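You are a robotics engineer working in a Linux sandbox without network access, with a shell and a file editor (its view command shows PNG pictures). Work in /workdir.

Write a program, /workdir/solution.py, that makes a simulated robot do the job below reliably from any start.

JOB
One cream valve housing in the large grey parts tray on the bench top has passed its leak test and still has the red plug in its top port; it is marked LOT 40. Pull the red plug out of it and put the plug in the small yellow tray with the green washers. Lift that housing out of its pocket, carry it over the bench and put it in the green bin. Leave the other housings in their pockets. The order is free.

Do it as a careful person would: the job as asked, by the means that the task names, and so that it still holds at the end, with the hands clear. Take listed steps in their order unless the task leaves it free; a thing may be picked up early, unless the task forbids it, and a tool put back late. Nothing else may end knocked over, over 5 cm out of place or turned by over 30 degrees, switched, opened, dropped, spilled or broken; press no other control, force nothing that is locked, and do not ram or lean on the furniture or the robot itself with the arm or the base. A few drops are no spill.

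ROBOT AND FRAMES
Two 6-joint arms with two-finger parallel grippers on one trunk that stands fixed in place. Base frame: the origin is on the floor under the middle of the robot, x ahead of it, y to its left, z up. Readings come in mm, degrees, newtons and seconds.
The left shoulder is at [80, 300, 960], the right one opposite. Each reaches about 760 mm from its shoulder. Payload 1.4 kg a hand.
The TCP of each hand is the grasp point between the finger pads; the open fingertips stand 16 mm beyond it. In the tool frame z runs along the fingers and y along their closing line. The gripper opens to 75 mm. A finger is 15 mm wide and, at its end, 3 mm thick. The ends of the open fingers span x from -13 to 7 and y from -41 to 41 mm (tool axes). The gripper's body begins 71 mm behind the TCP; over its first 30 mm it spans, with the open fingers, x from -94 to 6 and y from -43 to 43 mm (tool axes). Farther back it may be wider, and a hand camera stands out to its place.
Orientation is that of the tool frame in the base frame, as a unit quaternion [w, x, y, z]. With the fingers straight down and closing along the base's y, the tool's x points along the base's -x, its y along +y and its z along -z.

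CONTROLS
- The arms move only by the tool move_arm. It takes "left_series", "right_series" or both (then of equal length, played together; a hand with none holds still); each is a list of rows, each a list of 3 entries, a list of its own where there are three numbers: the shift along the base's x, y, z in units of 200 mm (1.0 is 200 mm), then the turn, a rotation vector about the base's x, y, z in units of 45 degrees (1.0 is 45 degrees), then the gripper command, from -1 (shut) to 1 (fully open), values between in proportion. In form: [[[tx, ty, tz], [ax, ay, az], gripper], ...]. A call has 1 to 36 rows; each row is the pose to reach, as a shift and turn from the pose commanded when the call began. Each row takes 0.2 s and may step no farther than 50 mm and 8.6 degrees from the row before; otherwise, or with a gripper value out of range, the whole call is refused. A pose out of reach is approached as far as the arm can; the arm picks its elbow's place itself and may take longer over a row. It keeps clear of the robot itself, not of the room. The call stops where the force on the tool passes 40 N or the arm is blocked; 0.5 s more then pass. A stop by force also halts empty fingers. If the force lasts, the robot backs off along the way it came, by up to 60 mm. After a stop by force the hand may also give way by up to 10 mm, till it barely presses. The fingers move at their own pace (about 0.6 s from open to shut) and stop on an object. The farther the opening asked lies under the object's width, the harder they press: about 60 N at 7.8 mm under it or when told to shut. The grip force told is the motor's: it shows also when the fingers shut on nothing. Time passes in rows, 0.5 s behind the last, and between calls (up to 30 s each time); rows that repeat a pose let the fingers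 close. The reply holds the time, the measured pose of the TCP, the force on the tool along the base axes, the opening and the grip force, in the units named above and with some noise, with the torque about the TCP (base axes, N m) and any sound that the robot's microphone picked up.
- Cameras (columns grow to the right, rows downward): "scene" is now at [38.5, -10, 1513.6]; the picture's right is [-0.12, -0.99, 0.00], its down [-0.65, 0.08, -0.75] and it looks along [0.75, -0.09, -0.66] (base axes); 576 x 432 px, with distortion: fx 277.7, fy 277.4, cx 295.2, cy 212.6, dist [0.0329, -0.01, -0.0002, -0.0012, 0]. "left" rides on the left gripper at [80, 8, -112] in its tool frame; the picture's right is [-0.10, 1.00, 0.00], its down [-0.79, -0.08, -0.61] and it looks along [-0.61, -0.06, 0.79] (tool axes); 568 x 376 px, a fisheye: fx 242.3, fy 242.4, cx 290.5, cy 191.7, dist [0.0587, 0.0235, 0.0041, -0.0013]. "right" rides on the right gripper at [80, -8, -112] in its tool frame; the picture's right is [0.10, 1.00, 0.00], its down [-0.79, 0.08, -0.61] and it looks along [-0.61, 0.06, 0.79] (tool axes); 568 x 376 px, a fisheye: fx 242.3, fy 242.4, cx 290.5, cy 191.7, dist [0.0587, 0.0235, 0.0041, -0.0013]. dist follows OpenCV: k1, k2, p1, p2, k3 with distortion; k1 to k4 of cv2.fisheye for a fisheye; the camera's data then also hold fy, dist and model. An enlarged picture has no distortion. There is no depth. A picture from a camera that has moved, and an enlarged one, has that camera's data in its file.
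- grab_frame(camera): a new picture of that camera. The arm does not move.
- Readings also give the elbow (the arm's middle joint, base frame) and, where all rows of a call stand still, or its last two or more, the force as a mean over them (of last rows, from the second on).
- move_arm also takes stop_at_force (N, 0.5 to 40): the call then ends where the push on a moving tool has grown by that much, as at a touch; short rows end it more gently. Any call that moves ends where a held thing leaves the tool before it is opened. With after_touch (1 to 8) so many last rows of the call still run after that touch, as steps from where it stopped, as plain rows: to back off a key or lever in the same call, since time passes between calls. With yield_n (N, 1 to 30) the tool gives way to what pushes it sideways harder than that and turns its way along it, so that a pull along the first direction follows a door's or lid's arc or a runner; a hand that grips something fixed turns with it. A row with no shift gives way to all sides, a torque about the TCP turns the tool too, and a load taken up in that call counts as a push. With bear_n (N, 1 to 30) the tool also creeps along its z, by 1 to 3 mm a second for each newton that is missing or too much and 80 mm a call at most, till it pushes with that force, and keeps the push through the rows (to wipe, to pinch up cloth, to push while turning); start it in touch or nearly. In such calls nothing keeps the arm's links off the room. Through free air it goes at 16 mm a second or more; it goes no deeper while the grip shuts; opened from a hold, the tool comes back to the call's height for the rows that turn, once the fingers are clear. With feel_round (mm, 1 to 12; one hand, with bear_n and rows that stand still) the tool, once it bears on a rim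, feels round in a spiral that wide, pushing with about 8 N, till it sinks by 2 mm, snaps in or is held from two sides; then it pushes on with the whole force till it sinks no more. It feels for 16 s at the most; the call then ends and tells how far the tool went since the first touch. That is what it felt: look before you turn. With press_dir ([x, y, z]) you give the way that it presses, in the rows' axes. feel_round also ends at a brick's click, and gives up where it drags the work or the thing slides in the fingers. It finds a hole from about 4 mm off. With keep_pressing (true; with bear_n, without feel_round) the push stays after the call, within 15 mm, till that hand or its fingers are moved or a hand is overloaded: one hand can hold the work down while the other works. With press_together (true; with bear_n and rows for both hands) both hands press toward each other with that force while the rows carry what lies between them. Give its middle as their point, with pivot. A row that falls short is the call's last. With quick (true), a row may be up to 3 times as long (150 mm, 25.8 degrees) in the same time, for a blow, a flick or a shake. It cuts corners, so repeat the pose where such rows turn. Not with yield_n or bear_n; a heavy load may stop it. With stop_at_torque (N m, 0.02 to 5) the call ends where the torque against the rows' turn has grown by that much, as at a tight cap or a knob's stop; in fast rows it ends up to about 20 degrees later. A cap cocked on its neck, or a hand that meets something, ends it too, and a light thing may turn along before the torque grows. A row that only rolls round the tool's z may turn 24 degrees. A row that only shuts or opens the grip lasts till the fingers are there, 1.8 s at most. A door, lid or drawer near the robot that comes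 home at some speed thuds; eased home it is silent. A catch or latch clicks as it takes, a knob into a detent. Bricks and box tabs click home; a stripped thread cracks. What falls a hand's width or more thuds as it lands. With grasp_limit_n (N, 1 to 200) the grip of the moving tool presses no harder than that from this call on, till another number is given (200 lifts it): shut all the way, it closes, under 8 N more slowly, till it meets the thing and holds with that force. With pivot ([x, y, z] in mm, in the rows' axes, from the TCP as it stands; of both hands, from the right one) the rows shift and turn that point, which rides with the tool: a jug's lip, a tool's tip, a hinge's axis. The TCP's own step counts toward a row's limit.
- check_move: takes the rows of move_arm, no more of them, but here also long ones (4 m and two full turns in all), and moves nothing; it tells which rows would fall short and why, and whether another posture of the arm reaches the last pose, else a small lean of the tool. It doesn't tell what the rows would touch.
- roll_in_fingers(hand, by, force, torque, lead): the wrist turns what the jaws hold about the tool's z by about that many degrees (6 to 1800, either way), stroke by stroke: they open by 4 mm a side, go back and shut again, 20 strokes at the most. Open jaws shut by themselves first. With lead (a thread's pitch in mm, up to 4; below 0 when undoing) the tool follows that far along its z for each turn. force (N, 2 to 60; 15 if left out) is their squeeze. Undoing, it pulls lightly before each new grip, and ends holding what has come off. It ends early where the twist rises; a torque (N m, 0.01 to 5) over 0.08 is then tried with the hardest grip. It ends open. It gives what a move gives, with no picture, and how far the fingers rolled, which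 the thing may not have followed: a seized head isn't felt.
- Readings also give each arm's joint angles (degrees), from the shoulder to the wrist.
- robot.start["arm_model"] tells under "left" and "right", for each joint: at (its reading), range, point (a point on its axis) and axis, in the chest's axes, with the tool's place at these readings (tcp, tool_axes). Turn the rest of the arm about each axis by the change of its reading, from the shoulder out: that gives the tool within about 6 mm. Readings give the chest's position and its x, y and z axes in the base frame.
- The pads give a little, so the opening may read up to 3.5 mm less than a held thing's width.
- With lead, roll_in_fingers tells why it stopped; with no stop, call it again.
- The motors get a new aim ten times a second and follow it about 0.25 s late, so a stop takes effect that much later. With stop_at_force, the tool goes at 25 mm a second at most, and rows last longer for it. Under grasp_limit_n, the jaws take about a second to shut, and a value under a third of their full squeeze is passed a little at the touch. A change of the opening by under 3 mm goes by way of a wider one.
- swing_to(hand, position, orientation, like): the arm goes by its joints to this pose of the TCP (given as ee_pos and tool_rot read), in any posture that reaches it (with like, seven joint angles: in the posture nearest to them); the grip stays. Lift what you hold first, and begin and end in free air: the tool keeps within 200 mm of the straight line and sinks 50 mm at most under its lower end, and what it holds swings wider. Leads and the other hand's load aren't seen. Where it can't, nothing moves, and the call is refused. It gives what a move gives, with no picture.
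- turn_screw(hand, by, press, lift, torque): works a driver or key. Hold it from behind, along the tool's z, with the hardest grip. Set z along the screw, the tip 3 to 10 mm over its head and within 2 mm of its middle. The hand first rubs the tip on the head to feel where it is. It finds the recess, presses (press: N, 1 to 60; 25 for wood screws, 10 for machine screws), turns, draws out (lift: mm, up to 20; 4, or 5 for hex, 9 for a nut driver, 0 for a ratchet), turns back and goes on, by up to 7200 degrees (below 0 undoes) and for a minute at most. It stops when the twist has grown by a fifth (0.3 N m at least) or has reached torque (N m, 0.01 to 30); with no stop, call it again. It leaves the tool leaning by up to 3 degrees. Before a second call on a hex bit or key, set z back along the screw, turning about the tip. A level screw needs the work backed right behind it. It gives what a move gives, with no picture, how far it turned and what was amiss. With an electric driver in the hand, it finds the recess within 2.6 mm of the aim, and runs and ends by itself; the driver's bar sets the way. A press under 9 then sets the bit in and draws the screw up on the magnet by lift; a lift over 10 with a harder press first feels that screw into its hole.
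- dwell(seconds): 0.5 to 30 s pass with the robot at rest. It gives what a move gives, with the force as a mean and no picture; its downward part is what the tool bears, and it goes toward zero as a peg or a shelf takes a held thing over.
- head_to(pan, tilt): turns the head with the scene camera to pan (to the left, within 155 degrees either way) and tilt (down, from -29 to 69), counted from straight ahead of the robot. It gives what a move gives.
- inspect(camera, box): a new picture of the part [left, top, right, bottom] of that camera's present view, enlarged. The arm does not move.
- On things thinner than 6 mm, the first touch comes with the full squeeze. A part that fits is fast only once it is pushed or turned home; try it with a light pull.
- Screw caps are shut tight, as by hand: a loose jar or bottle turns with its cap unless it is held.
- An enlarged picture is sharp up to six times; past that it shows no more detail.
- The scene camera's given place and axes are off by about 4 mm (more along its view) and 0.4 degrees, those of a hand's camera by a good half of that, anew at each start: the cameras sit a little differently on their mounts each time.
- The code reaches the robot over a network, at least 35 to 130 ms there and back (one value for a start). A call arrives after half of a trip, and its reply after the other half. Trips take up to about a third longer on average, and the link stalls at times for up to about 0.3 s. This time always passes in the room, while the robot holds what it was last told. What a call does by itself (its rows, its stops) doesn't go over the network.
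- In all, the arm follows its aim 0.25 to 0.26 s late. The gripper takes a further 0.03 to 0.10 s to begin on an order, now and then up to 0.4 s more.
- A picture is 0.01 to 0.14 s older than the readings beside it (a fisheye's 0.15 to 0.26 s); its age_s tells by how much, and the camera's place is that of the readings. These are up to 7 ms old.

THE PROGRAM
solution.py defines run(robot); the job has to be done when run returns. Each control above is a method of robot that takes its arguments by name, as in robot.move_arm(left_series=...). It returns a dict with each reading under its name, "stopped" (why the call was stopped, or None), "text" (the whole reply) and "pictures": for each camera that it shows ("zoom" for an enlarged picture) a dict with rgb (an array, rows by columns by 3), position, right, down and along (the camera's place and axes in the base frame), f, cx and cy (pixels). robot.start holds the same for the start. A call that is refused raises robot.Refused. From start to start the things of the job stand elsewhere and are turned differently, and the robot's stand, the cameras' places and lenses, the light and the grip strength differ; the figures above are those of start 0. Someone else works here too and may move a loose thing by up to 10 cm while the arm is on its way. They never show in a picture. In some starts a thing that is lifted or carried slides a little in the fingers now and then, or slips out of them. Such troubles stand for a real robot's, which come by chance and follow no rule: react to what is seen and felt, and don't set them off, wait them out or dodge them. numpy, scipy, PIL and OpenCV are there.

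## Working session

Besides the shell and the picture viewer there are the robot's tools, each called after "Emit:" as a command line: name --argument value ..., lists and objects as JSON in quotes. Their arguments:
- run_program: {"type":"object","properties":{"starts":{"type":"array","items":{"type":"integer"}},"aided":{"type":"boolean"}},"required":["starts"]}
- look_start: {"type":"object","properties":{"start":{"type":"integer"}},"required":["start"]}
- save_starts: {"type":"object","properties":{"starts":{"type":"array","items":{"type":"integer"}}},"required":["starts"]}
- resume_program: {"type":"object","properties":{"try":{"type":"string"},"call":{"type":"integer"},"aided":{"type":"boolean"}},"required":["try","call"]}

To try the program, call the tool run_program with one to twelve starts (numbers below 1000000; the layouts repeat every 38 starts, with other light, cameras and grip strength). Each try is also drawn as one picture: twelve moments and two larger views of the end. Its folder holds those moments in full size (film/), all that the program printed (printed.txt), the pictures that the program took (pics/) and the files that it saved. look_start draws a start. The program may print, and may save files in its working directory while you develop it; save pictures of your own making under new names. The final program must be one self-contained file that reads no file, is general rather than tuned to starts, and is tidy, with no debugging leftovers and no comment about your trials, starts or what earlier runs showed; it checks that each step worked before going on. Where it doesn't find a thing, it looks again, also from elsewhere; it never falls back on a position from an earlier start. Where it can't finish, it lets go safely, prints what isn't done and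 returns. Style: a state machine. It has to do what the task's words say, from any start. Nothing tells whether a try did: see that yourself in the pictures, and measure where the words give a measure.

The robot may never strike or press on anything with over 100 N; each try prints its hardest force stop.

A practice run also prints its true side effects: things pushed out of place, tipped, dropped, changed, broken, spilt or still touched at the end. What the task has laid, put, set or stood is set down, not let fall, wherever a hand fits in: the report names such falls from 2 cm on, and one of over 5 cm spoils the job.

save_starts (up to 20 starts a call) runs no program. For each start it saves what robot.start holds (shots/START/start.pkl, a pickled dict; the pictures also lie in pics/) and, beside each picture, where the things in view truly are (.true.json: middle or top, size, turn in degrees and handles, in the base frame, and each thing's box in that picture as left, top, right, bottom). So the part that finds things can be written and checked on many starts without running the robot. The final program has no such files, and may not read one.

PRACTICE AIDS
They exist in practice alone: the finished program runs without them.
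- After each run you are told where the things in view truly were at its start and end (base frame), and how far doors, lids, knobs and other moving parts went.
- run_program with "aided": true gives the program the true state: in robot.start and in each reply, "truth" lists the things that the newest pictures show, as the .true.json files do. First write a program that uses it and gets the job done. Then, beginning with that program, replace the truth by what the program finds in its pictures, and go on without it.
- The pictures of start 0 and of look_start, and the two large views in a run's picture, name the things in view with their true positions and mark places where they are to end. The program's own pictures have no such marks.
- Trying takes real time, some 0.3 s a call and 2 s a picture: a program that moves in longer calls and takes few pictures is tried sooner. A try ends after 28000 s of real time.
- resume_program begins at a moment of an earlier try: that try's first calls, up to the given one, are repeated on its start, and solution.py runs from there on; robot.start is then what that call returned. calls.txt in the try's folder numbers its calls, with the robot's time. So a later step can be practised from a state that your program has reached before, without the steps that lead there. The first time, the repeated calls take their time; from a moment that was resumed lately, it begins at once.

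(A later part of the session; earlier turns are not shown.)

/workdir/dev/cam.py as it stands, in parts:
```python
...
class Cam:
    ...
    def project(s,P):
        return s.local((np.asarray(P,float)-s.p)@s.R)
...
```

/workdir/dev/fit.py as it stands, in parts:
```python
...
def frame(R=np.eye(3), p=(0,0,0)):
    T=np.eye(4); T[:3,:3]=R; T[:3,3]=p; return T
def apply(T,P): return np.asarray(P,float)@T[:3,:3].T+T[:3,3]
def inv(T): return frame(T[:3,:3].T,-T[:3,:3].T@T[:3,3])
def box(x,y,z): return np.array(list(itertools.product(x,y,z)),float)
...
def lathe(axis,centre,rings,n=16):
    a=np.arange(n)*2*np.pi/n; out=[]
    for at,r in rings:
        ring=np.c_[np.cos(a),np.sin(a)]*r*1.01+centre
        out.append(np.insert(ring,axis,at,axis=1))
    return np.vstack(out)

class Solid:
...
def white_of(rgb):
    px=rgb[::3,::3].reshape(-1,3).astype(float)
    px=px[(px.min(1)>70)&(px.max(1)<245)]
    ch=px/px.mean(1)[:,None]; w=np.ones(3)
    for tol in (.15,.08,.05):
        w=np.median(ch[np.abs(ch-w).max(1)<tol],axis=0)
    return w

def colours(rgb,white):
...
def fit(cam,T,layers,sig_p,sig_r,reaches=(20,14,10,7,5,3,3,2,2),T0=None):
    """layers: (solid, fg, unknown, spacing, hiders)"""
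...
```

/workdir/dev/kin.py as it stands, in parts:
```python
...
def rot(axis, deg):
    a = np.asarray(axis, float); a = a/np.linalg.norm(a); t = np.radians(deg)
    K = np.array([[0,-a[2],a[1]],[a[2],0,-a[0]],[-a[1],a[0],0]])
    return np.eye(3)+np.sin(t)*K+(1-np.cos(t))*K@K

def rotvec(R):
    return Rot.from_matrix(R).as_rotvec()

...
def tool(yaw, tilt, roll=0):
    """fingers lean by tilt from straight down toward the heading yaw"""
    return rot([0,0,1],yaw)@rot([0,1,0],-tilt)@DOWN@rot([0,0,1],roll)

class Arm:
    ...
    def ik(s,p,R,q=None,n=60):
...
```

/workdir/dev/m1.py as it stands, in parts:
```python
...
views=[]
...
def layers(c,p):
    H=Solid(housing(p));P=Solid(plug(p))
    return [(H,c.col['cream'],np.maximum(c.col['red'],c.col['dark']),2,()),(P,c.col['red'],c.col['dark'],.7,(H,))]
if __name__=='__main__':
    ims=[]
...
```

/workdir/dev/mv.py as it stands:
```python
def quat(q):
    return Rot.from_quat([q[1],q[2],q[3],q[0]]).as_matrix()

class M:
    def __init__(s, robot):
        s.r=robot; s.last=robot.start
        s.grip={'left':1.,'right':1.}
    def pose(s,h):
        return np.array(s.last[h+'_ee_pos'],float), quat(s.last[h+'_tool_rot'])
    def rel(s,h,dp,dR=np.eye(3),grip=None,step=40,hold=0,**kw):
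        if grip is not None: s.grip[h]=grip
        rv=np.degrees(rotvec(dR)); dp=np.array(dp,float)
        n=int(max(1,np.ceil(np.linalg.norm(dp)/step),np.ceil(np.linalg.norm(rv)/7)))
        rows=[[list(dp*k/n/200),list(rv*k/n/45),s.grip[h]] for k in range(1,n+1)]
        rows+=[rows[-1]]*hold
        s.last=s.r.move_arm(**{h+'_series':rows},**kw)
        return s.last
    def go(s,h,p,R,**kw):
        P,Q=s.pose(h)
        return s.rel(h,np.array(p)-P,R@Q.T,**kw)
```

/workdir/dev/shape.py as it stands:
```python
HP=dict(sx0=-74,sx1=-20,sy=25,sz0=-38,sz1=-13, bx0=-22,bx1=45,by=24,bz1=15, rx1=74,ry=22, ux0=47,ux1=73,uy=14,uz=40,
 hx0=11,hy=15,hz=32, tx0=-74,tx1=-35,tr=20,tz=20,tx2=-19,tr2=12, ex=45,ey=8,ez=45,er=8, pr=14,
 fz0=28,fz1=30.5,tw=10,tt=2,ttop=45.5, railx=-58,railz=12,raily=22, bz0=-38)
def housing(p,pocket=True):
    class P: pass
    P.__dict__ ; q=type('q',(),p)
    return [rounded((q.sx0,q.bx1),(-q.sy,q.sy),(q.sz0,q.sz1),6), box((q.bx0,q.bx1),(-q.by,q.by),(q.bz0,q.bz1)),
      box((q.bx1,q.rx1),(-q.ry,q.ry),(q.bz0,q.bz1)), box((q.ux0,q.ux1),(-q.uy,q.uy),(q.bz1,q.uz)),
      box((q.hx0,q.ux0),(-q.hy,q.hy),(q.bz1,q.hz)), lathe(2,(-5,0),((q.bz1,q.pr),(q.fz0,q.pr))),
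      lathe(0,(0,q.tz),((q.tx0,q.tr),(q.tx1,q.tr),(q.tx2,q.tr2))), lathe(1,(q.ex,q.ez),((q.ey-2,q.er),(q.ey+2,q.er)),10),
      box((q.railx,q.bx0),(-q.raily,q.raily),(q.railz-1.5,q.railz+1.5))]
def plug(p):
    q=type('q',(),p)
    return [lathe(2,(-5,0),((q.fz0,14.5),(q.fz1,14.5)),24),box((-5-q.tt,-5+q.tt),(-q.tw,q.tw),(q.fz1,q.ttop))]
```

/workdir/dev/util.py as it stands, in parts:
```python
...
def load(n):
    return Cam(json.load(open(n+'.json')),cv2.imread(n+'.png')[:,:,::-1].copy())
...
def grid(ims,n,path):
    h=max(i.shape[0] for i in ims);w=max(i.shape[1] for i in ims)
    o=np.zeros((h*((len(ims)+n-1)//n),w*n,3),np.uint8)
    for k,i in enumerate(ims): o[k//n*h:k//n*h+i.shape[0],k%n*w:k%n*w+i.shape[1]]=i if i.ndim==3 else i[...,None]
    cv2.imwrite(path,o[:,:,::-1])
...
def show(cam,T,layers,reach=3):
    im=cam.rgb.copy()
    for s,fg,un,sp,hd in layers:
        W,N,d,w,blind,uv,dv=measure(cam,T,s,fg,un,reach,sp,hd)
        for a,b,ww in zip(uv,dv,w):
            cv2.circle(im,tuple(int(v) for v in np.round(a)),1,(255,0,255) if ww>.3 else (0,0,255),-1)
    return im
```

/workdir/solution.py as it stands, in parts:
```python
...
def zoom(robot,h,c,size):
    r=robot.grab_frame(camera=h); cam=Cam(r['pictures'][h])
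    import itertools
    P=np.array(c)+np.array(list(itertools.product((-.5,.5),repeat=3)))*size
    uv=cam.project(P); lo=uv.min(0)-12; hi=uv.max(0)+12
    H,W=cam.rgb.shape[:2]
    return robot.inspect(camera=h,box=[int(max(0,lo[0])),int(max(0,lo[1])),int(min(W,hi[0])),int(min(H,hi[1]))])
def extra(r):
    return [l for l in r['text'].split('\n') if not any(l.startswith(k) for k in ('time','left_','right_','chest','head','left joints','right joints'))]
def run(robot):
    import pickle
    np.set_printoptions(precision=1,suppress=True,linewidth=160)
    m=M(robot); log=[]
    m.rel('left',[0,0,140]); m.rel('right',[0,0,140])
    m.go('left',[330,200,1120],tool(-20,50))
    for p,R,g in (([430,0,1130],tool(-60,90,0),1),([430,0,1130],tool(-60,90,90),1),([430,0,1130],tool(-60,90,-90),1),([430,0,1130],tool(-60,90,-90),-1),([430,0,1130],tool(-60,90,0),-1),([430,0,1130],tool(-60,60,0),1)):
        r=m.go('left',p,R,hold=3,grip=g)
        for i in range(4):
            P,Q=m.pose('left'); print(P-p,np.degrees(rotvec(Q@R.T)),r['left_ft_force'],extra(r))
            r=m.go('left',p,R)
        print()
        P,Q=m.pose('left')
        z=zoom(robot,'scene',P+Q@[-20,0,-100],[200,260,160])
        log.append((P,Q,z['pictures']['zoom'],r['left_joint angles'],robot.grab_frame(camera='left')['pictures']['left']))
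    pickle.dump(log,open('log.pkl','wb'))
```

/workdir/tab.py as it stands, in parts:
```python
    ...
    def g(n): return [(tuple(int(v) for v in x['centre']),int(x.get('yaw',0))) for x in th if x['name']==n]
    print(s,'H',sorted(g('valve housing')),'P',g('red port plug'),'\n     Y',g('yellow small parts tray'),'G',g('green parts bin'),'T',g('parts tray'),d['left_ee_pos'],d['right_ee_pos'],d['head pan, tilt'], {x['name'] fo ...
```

View /workdir/pics/a.png

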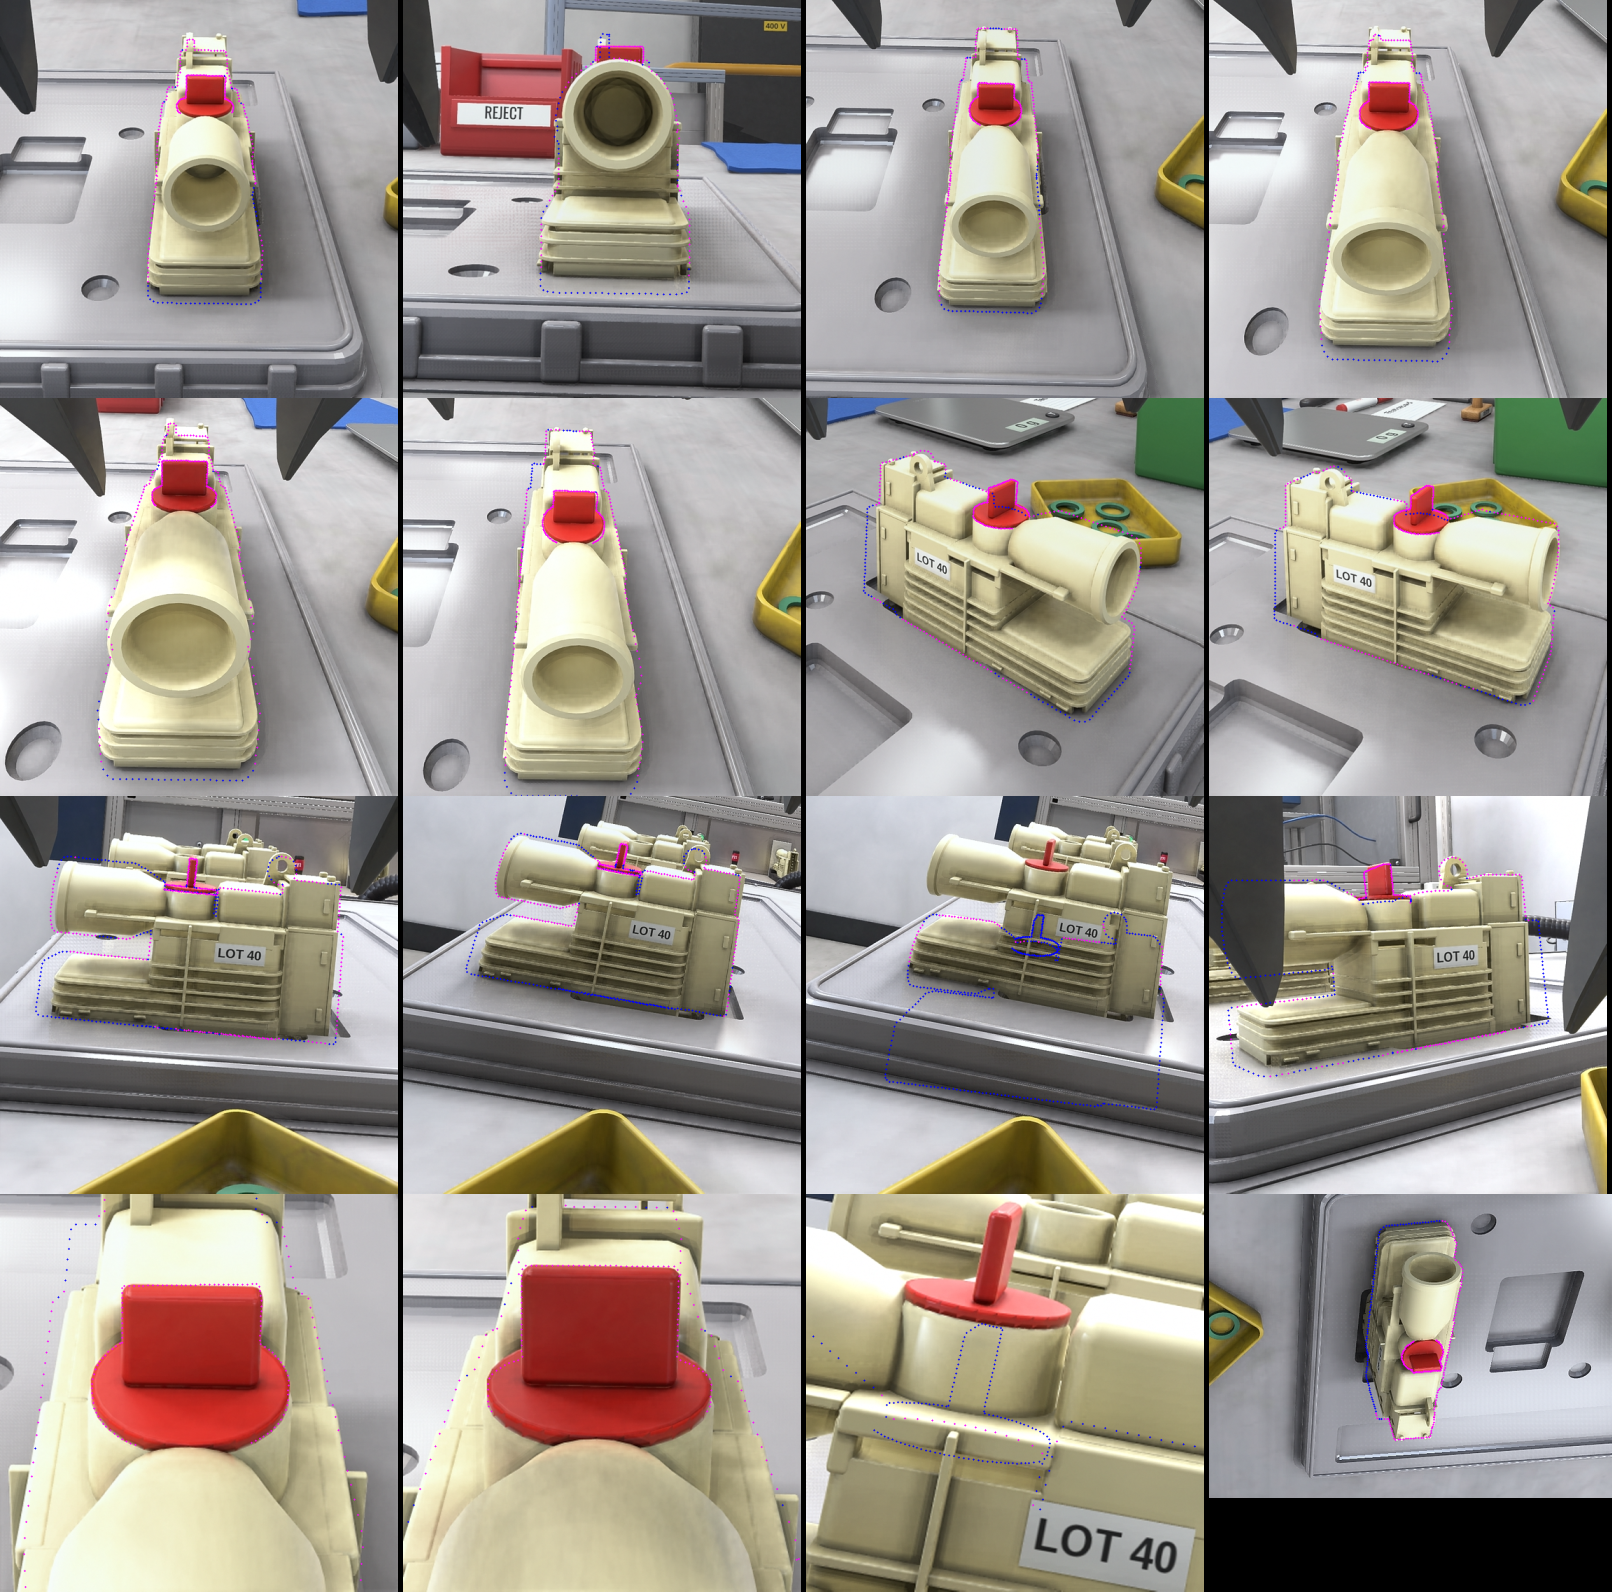

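```bash
cd /workdir/dev; cat > shapeopt.py <<'E'
def render(c,T,pieces,k=1):
    H,W=c.rgb.shape[:2]; m=np.zeros((H*2,W*2),np.uint8)
    for P in pieces:
        uv=(c.project(apply(T,P))+.5)*2-.5
        h=cv2.convexHull(np.clip(uv*16,-1e6,1e6).astype(np.int32))
        cv2.fillConvexPoly(m,h,255,cv2.LINE_8,4)
    return cv2.resize(m,(W,H),interpolation=cv2.INTER_AREA)/np.float32(255)
E
cat > m2.py <<'E'
exec(open('m1.py').read().replace("__name__=='__main__'","False")); exec(open('shapeopt.py').read())
Ts=pickle.load(open('T.pkl','rb'))
for c,T in zip(views,Ts): c.T=T
views[10].T=frame(Ts[9][:3,:3],Ts[10][:3,3]+[-10,0,62]); views[14].T=frame(Ts[9][:3,:3],Ts[9][:3,3])
p=dict(HP,sx0=-69,ry=18)
def refit(p,reaches):
    for c in views: c.T,sc,vis=fit(c,c.T,layers(c,p),30,10,reaches); c.sc=sc
refit(p,(10,7,5,3,2))
for c in views:
    m=render(c,c.T,housing(p)+plug(p)); px=c.f[0]/np.linalg.norm(c.p-c.T[:3,3]); c.px=px
    c.w=(1-c.col['dark'])*(1-c.col['yellow'])/px**2
    c.fg=np.clip(c.col['cream']+c.col['red'],0,1); c.fg=cv2.morphologyEx(c.fg,cv2.MORPH_CLOSE,np.ones((5,5)))
for i in (8,9,10,11,14): views[i].w=views[i].w*.5
def cost(p,key):
    t=0
    for i,c in enumerate(views):
        if key in('fz0','fz1','tw','tt','ttop'):
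            if i!=1:
                m=render(c,c.T,plug(p)); t+=(np.abs(m-c.col['red'])*c.w).sum()
        else:
            m=render(c,c.T,housing(p)+plug(p)); t+=(np.abs(m-c.fg)*c.w).sum()
    return t
for st in (1.5,1,1,.5,.5,.5):
    for k in p:
        if k in('ttop','rx1','ey'): continue
        s=st/3 if k in('fz0','fz1','tw','tt') else st
        cs=[cost(dict(p,**{k:p[k]+d}),k) for d in (0,-s,s)]
        j=int(np.argmin(np.array(cs)+[0,1,1])); p[k]+=(0,-s,s)[j]
    refit(p,(4,3,2,2)); print(round(cost(p,'')),[round(float(c.sc),2) for c in views],flush=True)
print({k:round(v,1) for k,v in p.items()})
pickle.dump(p,open('hp.pkl','wb'))
grid([cv2.resize(show(c,c.T,layers(c,p))[::-1,::-1],None,fx=.8,fy=.8,interpolation=cv2.INTER_AREA) for c in [views[i] for i in (1,3,6,7,8,14)]],3,'/workdir/pics/a.png')
for c in views: print(c.T[:3,3]-[526,163,960],np.degrees(rotvec(c.T[:3,:3])))
E
time python3 m2.py
```

```text
27060 [0.84, 0.72, 0.87, 0.85, 0.9, 0.91, 0.85, 0.83, 0.74, 0.6, 0.14, 0.69, 0.95, 0.83, 0.79, 0.85]
26678 [0.83, 0.74, 0.92, 0.87, 0.89, 0.92, 0.91, 0.9, 0.67, 0.59, 0.17, 0.74, 0.89, 0.84, 0.87, 0.97]
25652 [0.85, 0.73, 0.92, 0.86, 0.92, 0.9, 0.9, 0.9, 0.68, 0.59, 0.15, 0.73, 0.89, 0.86, 0.88, 0.97]
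25437 [0.84, 0.72, 0.92, 0.86, 0.9, 0.91, 0.9, 0.89, 0.69, 0.58, 0.17, 0.72, 0.88, 0.86, 0.9, 0.99]
25343 [0.84, 0.73, 0.92, 0.86, 0.9, 0.9, 0.9, 0.89, 0.7, 0.59, 0.18, 0.74, 0.88, 0.86, 0.89, 0.99]
25240 [0.84, 0.73, 0.92, 0.86, 0.9, 0.9, 0.91, 0.88, 0.71, 0.61, 0.17, 0.72, 0.87, 0.86, 0.89, 0.99]
{'sx0': -69, 'sx1': -20, 'sy': 25, 'sz0': -37, 'sz1': -14.0, 'bx0': -24.0, 'bx1': 46.5, 'by': 24, 'bz1': 14.5, 'rx1': 74, 'ry': 18, 'ux0': 43.0, 'ux1': 74, 'uy': 14, 'uz': 40, 'hx0': 7.5, 'hy': 16, 'hz': 31, 'tx0': -73, 'tx1': -36.5, 'tr': 19, 'tz': 17.5, 'tx2': -16.5, 'tr2': 13.5, 'ex': 42.5, 'ey': 8, 'ez': 42.5, 'er': 10.5, 'pr': 14, 'fz0': 29.0, 'fz1': 30.3, 'tw': 9.7, 'tt': 1.0, 'ttop': 45.5, 'railx': -61.5, 'railz': 14.5, 'raily': 22, 'bz0': -40.0}
[-10.   -7.6  11.1] [ 4.8  6.4 -4.5]
[-10.3  -8.9   7.4] [ 5.5 -0.1 -2.7]
[1.1 0.3 7.9] [ 4.1 -0.1 -5.1]
[2.  1.3 3.5] [ 3.8  4.2 -5.1]
[1.6 1.5 4.6] [ 4.3  3.7 -4.5]
[0.4 2.5 6.9] [ 4.9  0.2 -4.5]
[-1.6  3.8  0.1] [ 4.3 -2.3 -5.5]
[-1.1  1.8  0.1] [ 3.5 -2.7 -5.8]
[-2.1  1.7 16.8] [-3.2 -0.7 -7.3]
[-7.3  7.  16.5] [-3.  -0.8 -3.1]
[ 3.   5.5 56.6] [ 8.2 -6.  14.6]
[-14.7  -0.3   7.7] [3.  1.3 1.1]
[3.6 1.5 4.3] [ 4.1  0.9 -4.9]
[-3.9  1.9  5.7] [ 4.5  8.  -4.2]
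[-9.8  4.7 17.7] [ 1.3  3.  -4.4]
[-4.9 -7.6 11.7] [-0.2  1.3 -0.1]
real	0m18.946s
user	0m19.431s
sys	0m1.976s
```

View /workdir/pics/a.png

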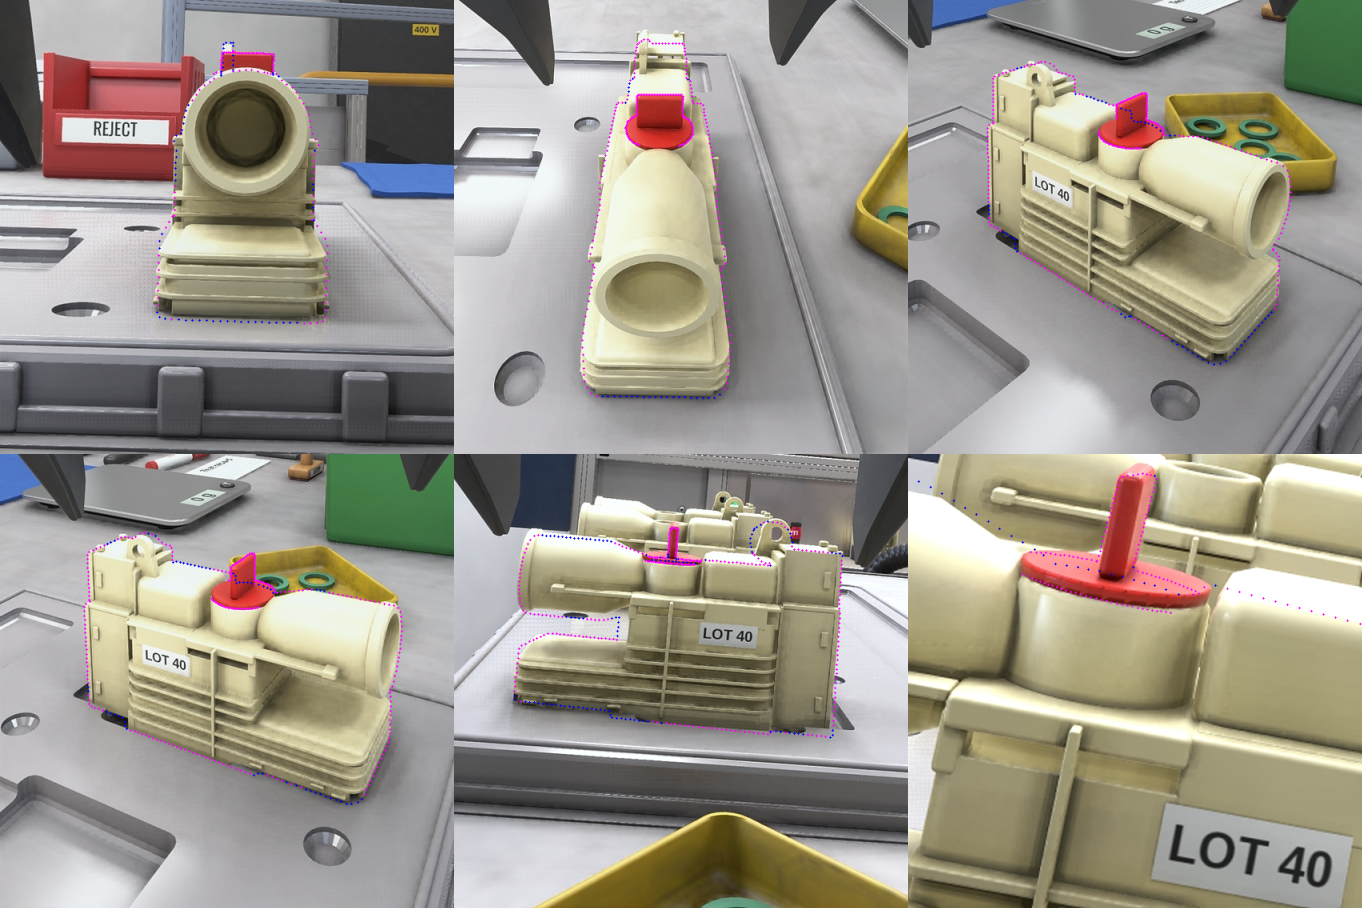

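```bash
cd /workdir/dev; python3 - <<'E'
import pickle
p=pickle.load(open('hp.pkl','rb')); p.update(tt=1.5,tz=19.,ex=44,ez=45,er=8,bz0=-38)
s=open('shape.py').read()
open('shape.py','w').write(s+'HP.update(%r)\n'%{k:round(float(v),1) for k,v in p.items()})
E
cat >> mv.py <<'E'
    def T(s,h):
        P,Q=s.pose(h); return frame(Q,P)
    def settle(s,h,T,tol=1.0,n=6,**kw):
        for i in range(n):
            r=s.go(h,T[:3,3],T[:3,:3],**kw)
            if np.linalg.norm(s.pose(h)[0]-T[:3,3])<tol or r['stopped']: break
        return r
def zoom(robot,h,P,white={}):
    r=robot.grab_frame(camera=h); cam=Cam(r['pictures'][h])
    if h not in white: white[h]=white_of(cam.rgb)
    uv=cam.project(P); lo=uv.min(0)-12; hi=uv.max(0)+12
    H,W=cam.rgb.shape[:2]
    z=robot.inspect(camera=h,box=[int(max(0,lo[0])),int(max(0,lo[1])),int(min(W,hi[0])),int(min(H,hi[1]))])
    c=Cam(z['pictures']['zoom']); c.col=colours(c.rgb,white[h]); c.truth=z.get('truth'); c.d=z['pictures']['zoom']
    return c
def extra(r):
    return [l for l in r['text'].split('\n') if not any(l.startswith(k) for k in ('time','left_','right_','chest','head','left joints','right joints'))]
def tr(t,names=('valve housing','red port plug')):
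    return [(x['name'][:5],x['centre'],x['yaw'],x['tilt']) for x in t if x['name'] in names and not (x['name']=='valve housing' and x['centre'][1]>300 and x['centre'][2]==960)]
def rep(m,h,tag=''):
    r=m.last; print(tag,r['time'],r[h+'_ee_pos'],'F',r[h+'_ft_force'],'M',r[h+'_wrist_torque'],'w',r[h+'_grip_width'],r[h+'_gripper_force'],r['stopped'],extra(r))
np.set_printoptions(precision=1,suppress=True,linewidth=160)
E
cat > e4.py <<'E'
def run(robot):
    import pickle
    m=M(robot); log=[]
    m.rel('left',[0,0,140]); m.rel('right',[0,0,140])
    m.go('left',[330,200,1120],tool(-20,50))
    for roll in (45,-45):
        m.settle('left',frame(tool(-73,90,roll),[400,100,1150]),n=2,hold=2)
        T=m.T('left'); c=zoom(robot,'scene',apply(T,box((-90,10),(-60,60),(-80,16)))); log.append((T,c.d))
        c=zoom(robot,'scene',apply(T,box((-90,100),(-60,60),(-260,16)))); log.append((T,c.d))
    pickle.dump(log,open('log.pkl','wb'))
    m.go('left',[400,163,1120],tool(0,45))
    H=Solid(housing(HP));P=Solid(plug(HP))
    T=frame(p=[526,163,960])
    G=frame(tool(0,35),[-5+3,0,32.5])@frame(p=[0,0,-16])
    for back in (60,35,18,18):
        m.settle('left',frame(p=[0,0,back])@T@G,grip=0)
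        robot.dwell(seconds=.5)
        c=zoom(robot,'left',apply(T,H.points))
        L=[(H,c.col['cream'],np.maximum(c.col['red'],c.col['dark']),2,()),(P,c.col['red'],c.col['dark'],.7,(H,))]
        T,sc,vis=fit(c,T,L,15,(5,1,5),T0=frame(p=[526,163,960]))
        print(T[:3,3],np.degrees(rotvec(T[:3,:3])),sc,vis); rep(m,'left')
    m.settle('left',T@G,step=5); rep(m,'left','at')
    c=zoom(robot,'left',apply(T,box((-25,15),(-25,25),(25,50))))
    m.rel('left',[0,0,0],grip=-1,hold=4); rep(m,'left','shut')
    c=zoom(robot,'left',apply(T,box((-25,15),(-25,25),(25,50)))); print(tr(c.truth))
    for i in range(8):
        m.rel('left',[0,0,5],step=2.5); rep(m,'left','up')
        r=robot.grab_frame(camera='left'); print(tr(r['truth']))
    c=zoom(robot,'left',apply(m.T('left'),box((-25,25),(-25,25),(-10,40))))
E
cat kin.py cam.py fit.py shape.py mv.py e4.py > ../solution.py
```

```text
(no output)
```

Emit:
run_program --starts '[0]' --aided true

```text
start 0: the program ran to its end; ended at 50 s after 72 calls; force stops 0; side effects: housing plugged/cap is still touched; picture: runs/007_start0/film.png
truly, at the start (base frame, mm): valve housing middle [526.0, 163.0, 960.0], turned 0.0 degrees; red port plug middle [521.0, 163.0, 993.0], turned 0.0 degrees; yellow small parts tray middle [555.0, -14.0, 912.0], turned -42.0 degrees; green parts bin middle [535.0, -275.0, 962.0], turned 8.0 degrees; valve housing middle [526.0, 373.0, 960.0], turned 0.0 degrees; parts tray middle [575.0, 320.0, 911.0], turned 90.0 degrees; valve housing middle [526.0, 478.0, 960.0], turned 0.0 degrees; top spares drawer middle [567.0, -363.0, 762.0], slid to 0.0 (shut 0.0, open 400.0); fibre sealing washer middle [561.0, -51.0, 905.0], turned -42.0 degrees; top tool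 drawer middle [567.0, 82.0, 762.0], slid to 0.0 (shut 0.0, open 400.0); fibre sealing washer middle [516.0, -6.0, 905.0], turned -42.0 degrees; fibre sealing washer middle [520.0, -7.0, 908.0], turned -42.0 degrees; fibre sealing washer middle [547.0, 22.0, 905.0], turned -42.0 degrees; fibre sealing washer middle [547.0, -17.0, 905.0], turned -42.0 degrees; second spares drawer middle [561.0, -363.0, 589.0], slid to 0.0 (shut 0.0, open 400.0); fibre sealing washer middle [589.0, -22.0, 908.0], turned -42.0 degrees
truly, at the end (base frame, mm): valve housing middle [521.0, 164.0, 994.0], turned 0.0 degrees; red port plug middle [518.0, 164.0, 1027.0], turned 0.0 degrees; yellow small parts tray middle [555.0, -14.0, 912.0], turned -42.0 degrees; green parts bin middle [535.0, -275.0, 962.0], turned 8.0 degrees; fibre sealing washer middle [547.0, 22.0, 905.0], turned -42.0 degrees; parts tray middle [575.0, 320.0, 911.0], turned 90.0 degrees; fibre sealing washer middle [520.0, -7.0, 908.0], turned -42.0 degrees; fibre sealing washer middle [516.0, -6.0, 905.0], turned -42.0 degrees; valve housing middle [526.0, 373.0, 960.0], turned 0.0 degrees; fibre sealing washer middle [547.0, -17.0, 905.0], turned -42.0 degrees; fibre sealing washer middle [589.0, -22.0, 908.0], turned -42.0 degrees; fibre sealing washer middle [592.0, -22.0, 905.0], turned -42.0 degrees; fibre sealing washer middle [561.0, -51.0, 905.0], turned -42.0 degrees; top tool drawer middle [567.0, 82.0, 762.0], slid to 0.0 (shut 0.0, open 400.0); valve housing middle [526.0, 478.0, 960.0], turned 0.0 degrees; top spares drawer middle [567.0, -363.0, 762.0], slid to 0.0 (shut 0.0, open 400.0)
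truly, parts that move: top spares drawer slides from 0 (shut) to 400 (open) mm: 0 at the start, 0 to 0 on the way, 0 at the end; top tool drawer slides from 0 (shut) to 400 (open) mm: 0 at the start, 0 to 0 on the way, 0 at the end; second spares drawer slides from 0 (shut) to 400 (open) mm: 0 at the start, 0 to 0 on the way, 0 at the end; parts scale tare button slides from 0 (shut) to 2 (open) mm: -0 at the start, -0 to -0 on the way, -0 at the end
[529.3 168.3 964.9] [ 4.4 -0.2 -4.6] 0.9227642276422764 0.825503355704698
 23.3 [516.0, 163.9, 1065.0] F [6.1, -3.4, 4.6] M [0.09, 0.11, -0.01] w 38.2 0.1 None []
[527.  165.5 966. ] [ 5.3 -0.  -4.6] 0.9362549800796812 0.8745644599303136
 28.3 [517.7, 165.1, 1045.0] F [-0.9, 1.4, -1.8] M [0.01, -0.03, 0.0] w 38.2 0.1 None []
[526.9 165.  966. ] [ 4.7  0.2 -4.7] 0.9404761904761905 0.9
 31.1 [516.0, 162.5, 1030.2] F [3.3, -1.3, 1.0] M [-0.02, 0.05, -0.07] w 38.2 0.1 None []
[527.8 165.7 965.9] [ 4.7  0.1 -4.6] 0.9404761904761905 0.9
 33.8 [516.0, 161.9, 1028.7] F [2.9, -1.8, 0.3] M [0.03, 0.01, 0.01] w 38.2 0.1 None []
at 40.2 [517.0, 163.2, 1012.4] F [2.0, -1.6, 0.1] M [-0.03, 0.04, 0.02] w 38.2 0.1 None []
shut 42.1 [516.7, 162.6, 1012.1] F [-2.9, 1.4, 0.4] M [-0.06, -0.02, -0.03] w 18.7 60.1 None []
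[('valve', [526.0, 163.0, 960.0], 0.0, 0), ('red p', [521.0, 163.0, 993.0], 0.0, 0)]
up 43.2 [516.0, 162.4, 1012.7] F [-5.1, 2.6, -3.1] M [-0.04, -0.06, 0.01] w 18.7 59.7 None []
[('valve', [524.0, 163.0, 960.0], 0.0, 1), ('red p', [520.0, 163.0, 994.0], 0.0, 1)]
up 44.2 [514.6, 163.4, 1015.8] F [-7.8, 3.1, -6.7] M [-0.08, -0.06, 0.04] w 18.7 60.3 None []
[('valve', [522.0, 164.0, 963.0], 0.0, 2), ('red p', [518.0, 164.0, 997.0], 0.0, 2)]
up 45.2 [513.3, 163.8, 1019.3] F [-5.9, 2.6, -3.6] M [-0.02, -0.02, 0.0] w 18.7 60.1 None []
[('valve', [521.0, 164.0, 967.0], 0.0, 2), ('red p', [517.0, 164.0, 1000.0], 0.0, 2)]
up 46.2 [513.5, 164.3, 1024.8] F [-5.9, 2.7, -4.5] M [-0.04, 0.0, -0.01] w 18.7 60.1 None []
[('valve', [521.0, 164.0, 972.0], 0.0, 2), ('red p', [517.0, 164.0, 1005.0], 0.0, 2)]
up 47.2 [513.7, 163.6, 1030.0] F [-6.4, 2.5, -4.7] M [-0.04, -0.04, 0.04] w 18.7 59.4 None []
[('valve', [521.0, 164.0, 977.0], 0.0, 2), ('red p', [517.0, 164.0, 1011.0], 0.0, 2)]
up 48.2 [514.3, 163.7, 1036.4] F [-6.2, 3.0, -5.1] M [-0.02, -0.05, 0.02] w 18.7 60.1 None []
[('valve', [522.0, 164.0, 984.0], 0.0, 2), ('red p', [518.0, 164.0, 1017.0], 0.0, 2)]
up 49.2 [514.1, 162.8, 1040.8] F [-5.2, 1.8, -4.2] M [-0.05, 0.0, -0.04] w 18.7 60.4 None []
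[('valve', [522.0, 164.0, 988.0], 0.0, 2), ('red p', [518.0, 164.0, 1021.0], 0.0, 2)]
up 50.2 [514.1, 163.5, 1046.8] F [-6.4, 3.0, -5.2] M [-0.06, -0.04, 0.03] w 18.7 59.8 None []
[('valve', [521.0, 164.0, 994.0], 0.0, 2), ('red p', [518.0, 164.0, 1027.0], 0.0, 2)]
```

```bash
cd /workdir/dev; python3 - <<'E'
exec(open('/workdir/dev/util.py').read())
log=pickle.load(open('../runs/007_start0/log.pkl','rb'))
ims=[]
for k,(T,z) in enumerate(log):
    c=Cam(z); im=c.rgb.copy(); print(apply(inv(T),c.p))
    st=10 if k%2==0 else 50
    zs=range(-80,21,10) if k%2==0 else range(-300,1,50)
    e=apply(inv(T),c.p)
    if abs(e[1])>abs(e[0]):
        y=np.sign(e[1])*40 if k%2==0 else 0
        xs=range(-90,11,10) if k%2==0 else range(-150,101,50)
        pts=[(x,y,zz) for x in xs for zz in zs]
    else:
        x=0 if k%2==0 else -43
        pts=[(x,y,zz) for y in (range(-70,71,10) if k%2==0 else range(-100,101,50)) for zz in zs]
    for p in pts:
        uv=c.project(apply(T,p)); zero=(p[2]==0)+(p[0]==0 and abs(e[1])>abs(e[0]))+(p[1]==0 and abs(e[1])<abs(e[0]))
        cv2.circle(im,tuple(int(v) for v in uv),2,(0,255,0) if zero else (255,0,255),-1)
    ims.append(im)
fs=sorted(glob.glob('../runs/007_start0/pics/*zoom.png'))[-3:]
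ims=[ims[0],ims[1],cv2.resize(cv2.imread(fs[0])[::-1,::-1,::-1],(435,435)),ims[2],ims[3],cv2.resize(cv2.imread(fs[1])[::-1,::-1,::-1],(435,435))]
grid(ims,3,'/workdir/pics/a.png')
E
```

```text
[-522.8   -8.    -0.2]
[-522.8   -8.    -0.2]
[   9.9 -524.4    0.2]
[   9.9 -524.4    0.2]
```

View /workdir/pics/a.png

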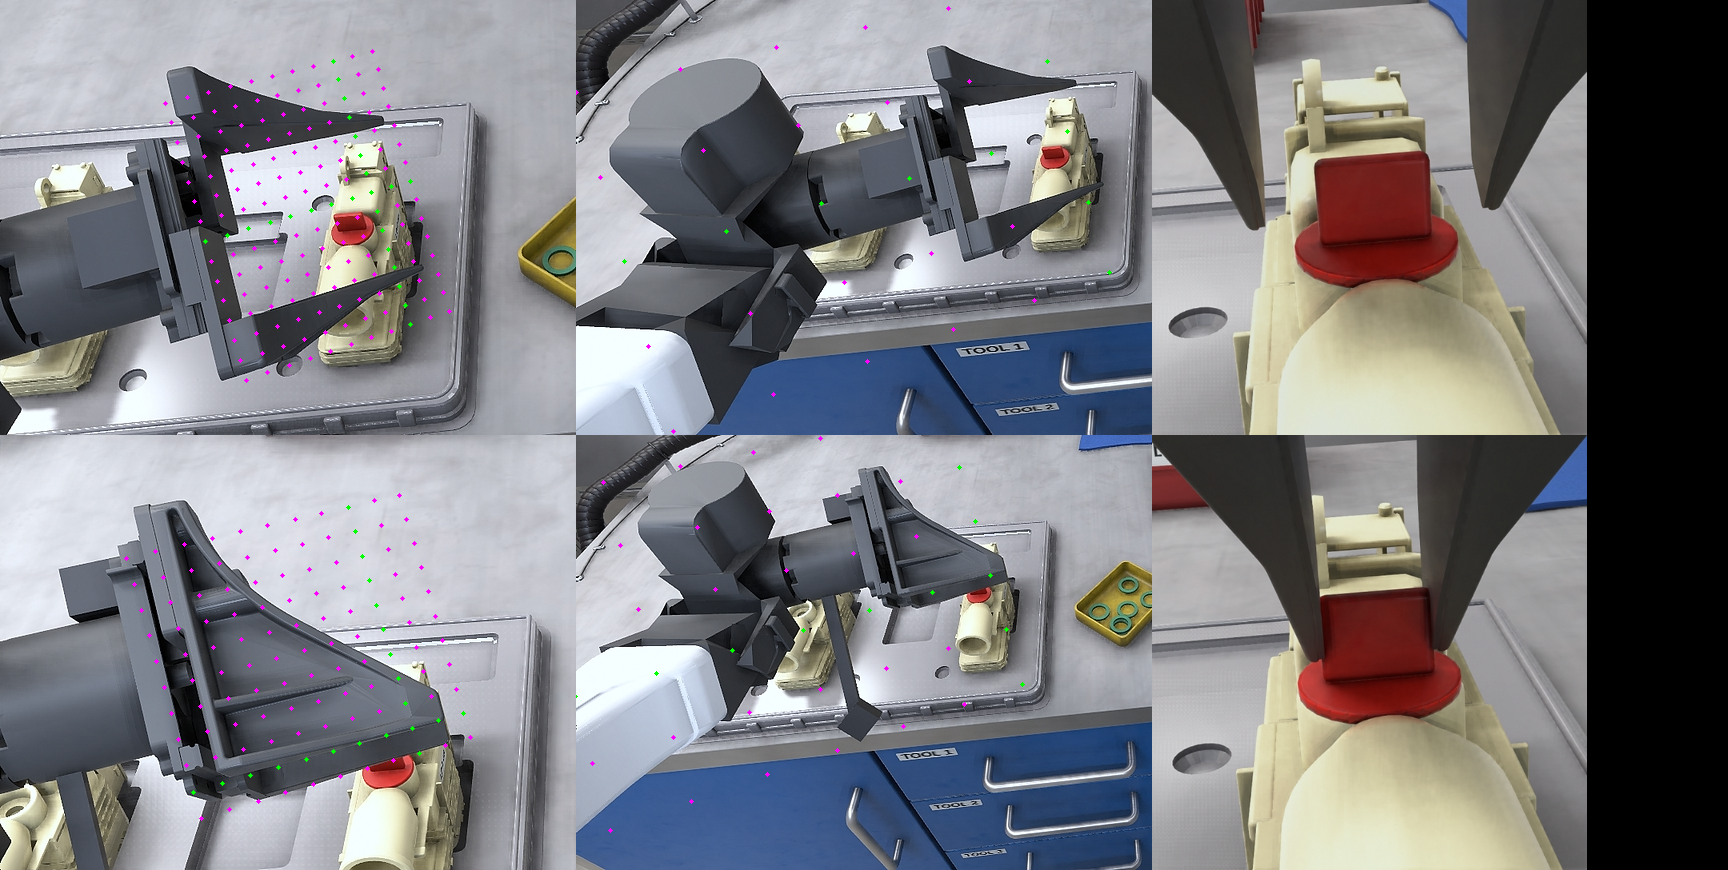

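```bash
cd /workdir/dev
cat > handm.py <<'E'
def hand_pieces(w, side):
    out=[]
    for s in (1,-1):
        prof=[(7,16,3),(-13,16,3),(-87,-51,22),(7,-51,22)]
        out.append(np.array([(x,s*(w/2+k*t),z) for x,z,t in prof for k in (0,1)]))
        out.append(box((-100,7),(s*w/2,s*(w/2+29)),(-70,-51)))
    out.append(box((-98,6),(-45,45),(-101,-59)))
    out.append(lathe(2,(-43,0),((-101,33),(-200,33)),8))
    out.append(box((-135,-43),(-36,36),(-215,-135)))
    out.append(box((-85,-5),(-42,42),(-280,-200)))
    out.append(np.vstack([box((-20,-10),(-7,7),(-142,-128)),box((85,95),(side*8-7,side*8+7),(-129,-115))]))
    out.append(box((76,106),(side*8-13,side*8+13),(-138,-106)))
    return out
def surface(solid,spacing=8):
    out=[]
    for a,b,_,_ in solid.edges:
        out.append(np.linspace(a,b,int(np.linalg.norm(b-a)/spacing)+2))
    return np.unique(np.vstack(out).round(1),axis=0)
def gap(solid,P):
    return np.min([(P@pl[:,:3].T+pl[:,3]).max(1) for pl in solid.planes],axis=0)
def grasp(x,z,pitch,rear=False):
    return frame(tool(180 if rear else 0,pitch),[x,0,z])
E
cat > s1.py <<'E'
exec(open('util.py').read()); exec(open('shape.py').read()); exec(open('handm.py').read())
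d=pickle.load(open('../shots/0/start.pkl','rb'))
A={h:Arm(d['arm_model'][h],np.array(d['chest position'])) for h in ('left','right')}
H=Solid(housing(dict(HP,bz0=-53))+plug(HP)); Hp=surface(H,4)
def hh(G1,w1,G2,w2):
    a=Solid(hand_pieces(w1,1));b=Solid(hand_pieces(w2,-1))
    return min(gap(a,apply(inv(G1)@G2,surface(b))).min(),gap(b,apply(inv(G2)@G1,surface(a))).min())
def palm(G): 
    a=Solid(hand_pieces(75,1)[4:]); return gap(a,apply(inv(G),Hp)).min()
def tab(p,rear=False):
    G=grasp(-5,32,p,rear)@frame(p=[-7,0,-16]); return frame(p=[-6 if rear else 6,0,0])@G
print('R body grasps vs L tube / L tab')
for x,z in ((25,5),(30,15),(35,5),(40,10)):
  for pr in (25,35,45,55):
    GR=grasp(x,z,pr,True)
    print(x,z,pr,'palm %.0f'%palm(GR),'tube',[round(hh(grasp(-48,17,pl),40,GR,72)) for pl in (45,55,65,75)],'tab',[round(hh(tab(pl),34,GR,48)) for pl in (45,55,65,75)])
print('L grasps')
for x,z in ((-48,17),(-35,10),(-25,3),(-15,0)):
  for pl in (45,55,65,75,85):
    GL=grasp(x,z,pl); print(x,z,pl,'palm %.0f'%palm(GL),'Rtab',[round(hh(GL,48,tab(p,True),34)) for p in (25,35,45,55)],'Rbody',[round(hh(GL,48,grasp(35,8,p,True),72)) for p in (25,35,45,55)])
for c in ([440,30,1030],[490,30,1030],[540,30,1030]):
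  for beta in (0,20,40):
    T=frame(rot([0,1,0],-beta)@rot([0,0,1],-90),c); o=[]
    for h,G in (('left',grasp(-48,17,65)),('left',tab(60)),('right',grasp(35,8,45,True))):
        W=T@G; q,e=A[h].ik(W[:3,3],W[:3,:3],n=200); o.append(str(q.round().astype(int)) if e<1 else 'x')
    print(c,beta,*o)
E
python3 s1.py
```

```text
R body grasps vs L tube / L tab
25 5 25 palm 7 tube [-12, -3, 6, 13] tab [-18, -20, -21, -13]
25 5 35 palm 8 tube [-4, 7, 20, 26] tab [-21, -16, -7, -6]
25 5 45 palm 2 tube [11, 22, 30, 31] tab [-14, -8, -1, 2]
25 5 55 palm -1 tube [19, 32, 33, 34] tab [-7, 1, 4, 4]
30 15 25 palm 18 tube [-13, -1, 12, 19] tab [-20, -20, -15, -8]
30 15 35 palm 16 tube [-2, 13, 24, 33] tab [-19, -13, -8, 0]
30 15 45 palm 10 tube [8, 23, 35, 36] tab [-9, -7, 2, 4]
30 15 55 palm 9 tube [21, 36, 36, 39] tab [-5, 3, 4, 8]
35 5 25 palm 11 tube [-6, 3, 11, 21] tab [-20, -19, -15, -7]
35 5 35 palm 8 tube [5, 16, 26, 35] tab [-20, -9, -7, 1]
35 5 45 palm 7 tube [18, 29, 39, 41] tab [-8, -4, 4, 6]
35 5 55 palm 7 tube [25, 40, 42, 44] tab [1, 7, 10, 13]
40 10 25 palm 17 tube [-4, 7, 18, 24] tab [-20, -19, -10, -7]
40 10 35 palm 15 tube [8, 20, 29, 40] tab [-16, -8, -4, 4]
40 10 45 palm 14 tube [18, 33, 45, 45] tab [-8, 1, 8, 11]
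40 10 55 palm 14 tube [29, 43, 45, 48] tab [4, 12, 14, 18]
L grasps
-48 17 45 palm 26 Rtab [-20, -17, -9, 0] Rbody [-7, 4, 16, 24]
-48 17 55 palm 26 Rtab [-17, -9, 3, 9] Rbody [3, 16, 30, 37]
-48 17 65 palm 27 Rtab [-9, 5, 10, 13] Rbody [14, 26, 40, 41]
-48 17 75 palm 29 Rtab [5, 10, 13, 16] Rbody [20, 37, 40, 44]
-48 17 85 palm 32 Rtab [8, 12, 15, 18] Rbody [30, 37, 43, 47]
-35 10 45 palm 12 Rtab [-21, -18, -14, -9] Rbody [-17, -7, 2, 16]
-35 10 55 palm 12 Rtab [-19, -11, -7, 1] Rbody [-5, 8, 17, 28]
-35 10 65 palm 13 Rtab [-11, -6, 2, 4] Rbody [5, 18, 27, 29]
-35 10 75 palm 15 Rtab [-4, 3, 5, 8] Rbody [16, 26, 28, 31]
-35 10 85 palm 19 Rtab [4, 5, 9, 12] Rbody [22, 27, 31, 33]
-25 3 45 palm 3 Rtab [-20, -19, -19, -10] Rbody [-19, -11, -3, 12]
-25 3 55 palm -1 Rtab [-18, -17, -8, -5] Rbody [-13, -3, 7, 18]
-25 3 65 palm 1 Rtab [-14, -8, -1, 2] Rbody [-2, 13, 19, 19]
-25 3 75 palm 4 Rtab [-7, 1, 2, 4] Rbody [11, 19, 19, 20]
-25 3 85 palm 8 Rtab [2, 4, 5, 8] Rbody [16, 19, 21, 23]
-15 0 45 palm 0 Rtab [-23, -20, -21, -18] Rbody [-19, -16, -8, 6]
-15 0 55 palm -6 Rtab [-21, -20, -13, -7] Rbody [-20, -6, 2, 10]
-15 0 65 palm -10 Rtab [-20, -9, -7, -1] Rbody [-7, 3, 10, 10]
-15 0 75 palm -7 Rtab [-8, -4, 0, 2] Rbody [6, 10, 11, 10]
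-15 0 85 palm -2 Rtab [0, 2, 4, 4] Rbody [9, 11, 12, 12]
[440, 30, 1030] 0 [ 13  19  82  53  28 -61] [ 20  22  68  59  36 -54] [ 29  32  56  66  52 -52]
[440, 30, 1030] 20 [ 15   6 103  29  33 -64] [ 23   6  95  33  43 -57] [ 33  15  85  39  62 -55]
[440, 30, 1030] 40 [ 17  -4 121   5  38 -69] [ 27  -6 117   9  51 -64] [ 37   4 107  14  73 -61]
[490, 30, 1030] 0 [ 12  32  62  62  27 -64] [ 18  38  43  70  34 -57] x
[490, 30, 1030] 20 [ 13  17  89  33  32 -66] [ 20  16  81  38  41 -60] [ 29  25  70  44  60 -58]
[490, 30, 1030] 40 [ 14   7 109   7  36 -71] [ 23   4 106  11  48 -66] [ 32  13  97  16  69 -64]
[540, 30, 1030] 0 [ 11  55  22  82  27 -66] x x
[540, 30, 1030] 20 [ 12  29  72  40  31 -68] [ 18  29  63  45  40 -63] [ 26  39  49  54  58 -61]
[540, 30, 1030] 40 [ 13  17  96  11  34 -73] [ 20  14  94  14  46 -68] [ 29  22  84  20  66 -66]
```

```bash
cd /workdir/dev; cat > e5.py <<'E'
def run(robot):
    import pickle
    m=M(robot); log=[]
    m.rel('left',[0,0,140]); m.rel('right',[0,0,140])
    m.go('right',[300,-250,1100],tool(30,45))
    m.go('left',[330,163,1080],tool(0,45))
    H=Solid(housing(HP));P=Solid(plug(HP))
    T=frame(p=[526,163,960])
    G=grasp(-48,17,62)
    for back in (110,70,45):
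        m.settle('left',T@G@frame(p=[0,0,-back]))
        robot.dwell(seconds=.5)
        c=zoom(robot,'left',apply(T,H.points))
        L=[(H,c.col['cream'],np.maximum(c.col['red'],c.col['dark']),2,()),(P,c.col['red'],c.col['dark'],.7,(H,))]
        T,sc,vis=fit(c,T,L,15,(5,1,5),T0=frame(p=[526,163,960]))
        print(T[:3,3],np.degrees(rotvec(T[:3,:3])),sc,vis); rep(m,'left')
    m.settle('left',T@G,step=10); rep(m,'left','at')
    m.rel('left',[0,0,0],grip=-1,hold=4); rep(m,'left','shut')
    c=zoom(robot,'left',apply(T,H.points)); print(tr(c.truth))
    m.rel('left',[0,0,70],step=10); rep(m,'left','up')
    c=zoom(robot,'left',apply(m.T('left')@inv(G),H.points)); print(tr(c.truth))
    m.go('right',[370,-130,1100],tool(45,52))
    for yaw,beta,pitch in ((-45,0,0),(-45,35,0),(-45,-35,0),(-45,-80,0),(-45,80,0),(-85,0,0),(-85,50,-20),(0,0,0),(-45,0,0)):
        W=frame(rot([0,0,1],yaw)@rot([1,0,0],beta)@rot([0,1,0],pitch),[490,40,1070])
        m.settle('left',W@G,n=2,step=25); rep(m,'left')
        robot.dwell(seconds=.5)
        Th=m.T('left')@inv(G)
        for cam in ('scene','right'):
            c=zoom(robot,cam,apply(Th,box((-80,80),(-30,30),(-58,58)))); log.append((cam,Th,c.d))
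        print(Th[:3,3],tr(c.truth))
    pickle.dump(log,open('log.pkl','wb'))
E
cat kin.py cam.py fit.py shape.py handm.py mv.py e5.py > ../solution.py
```

```text
(no output)
```

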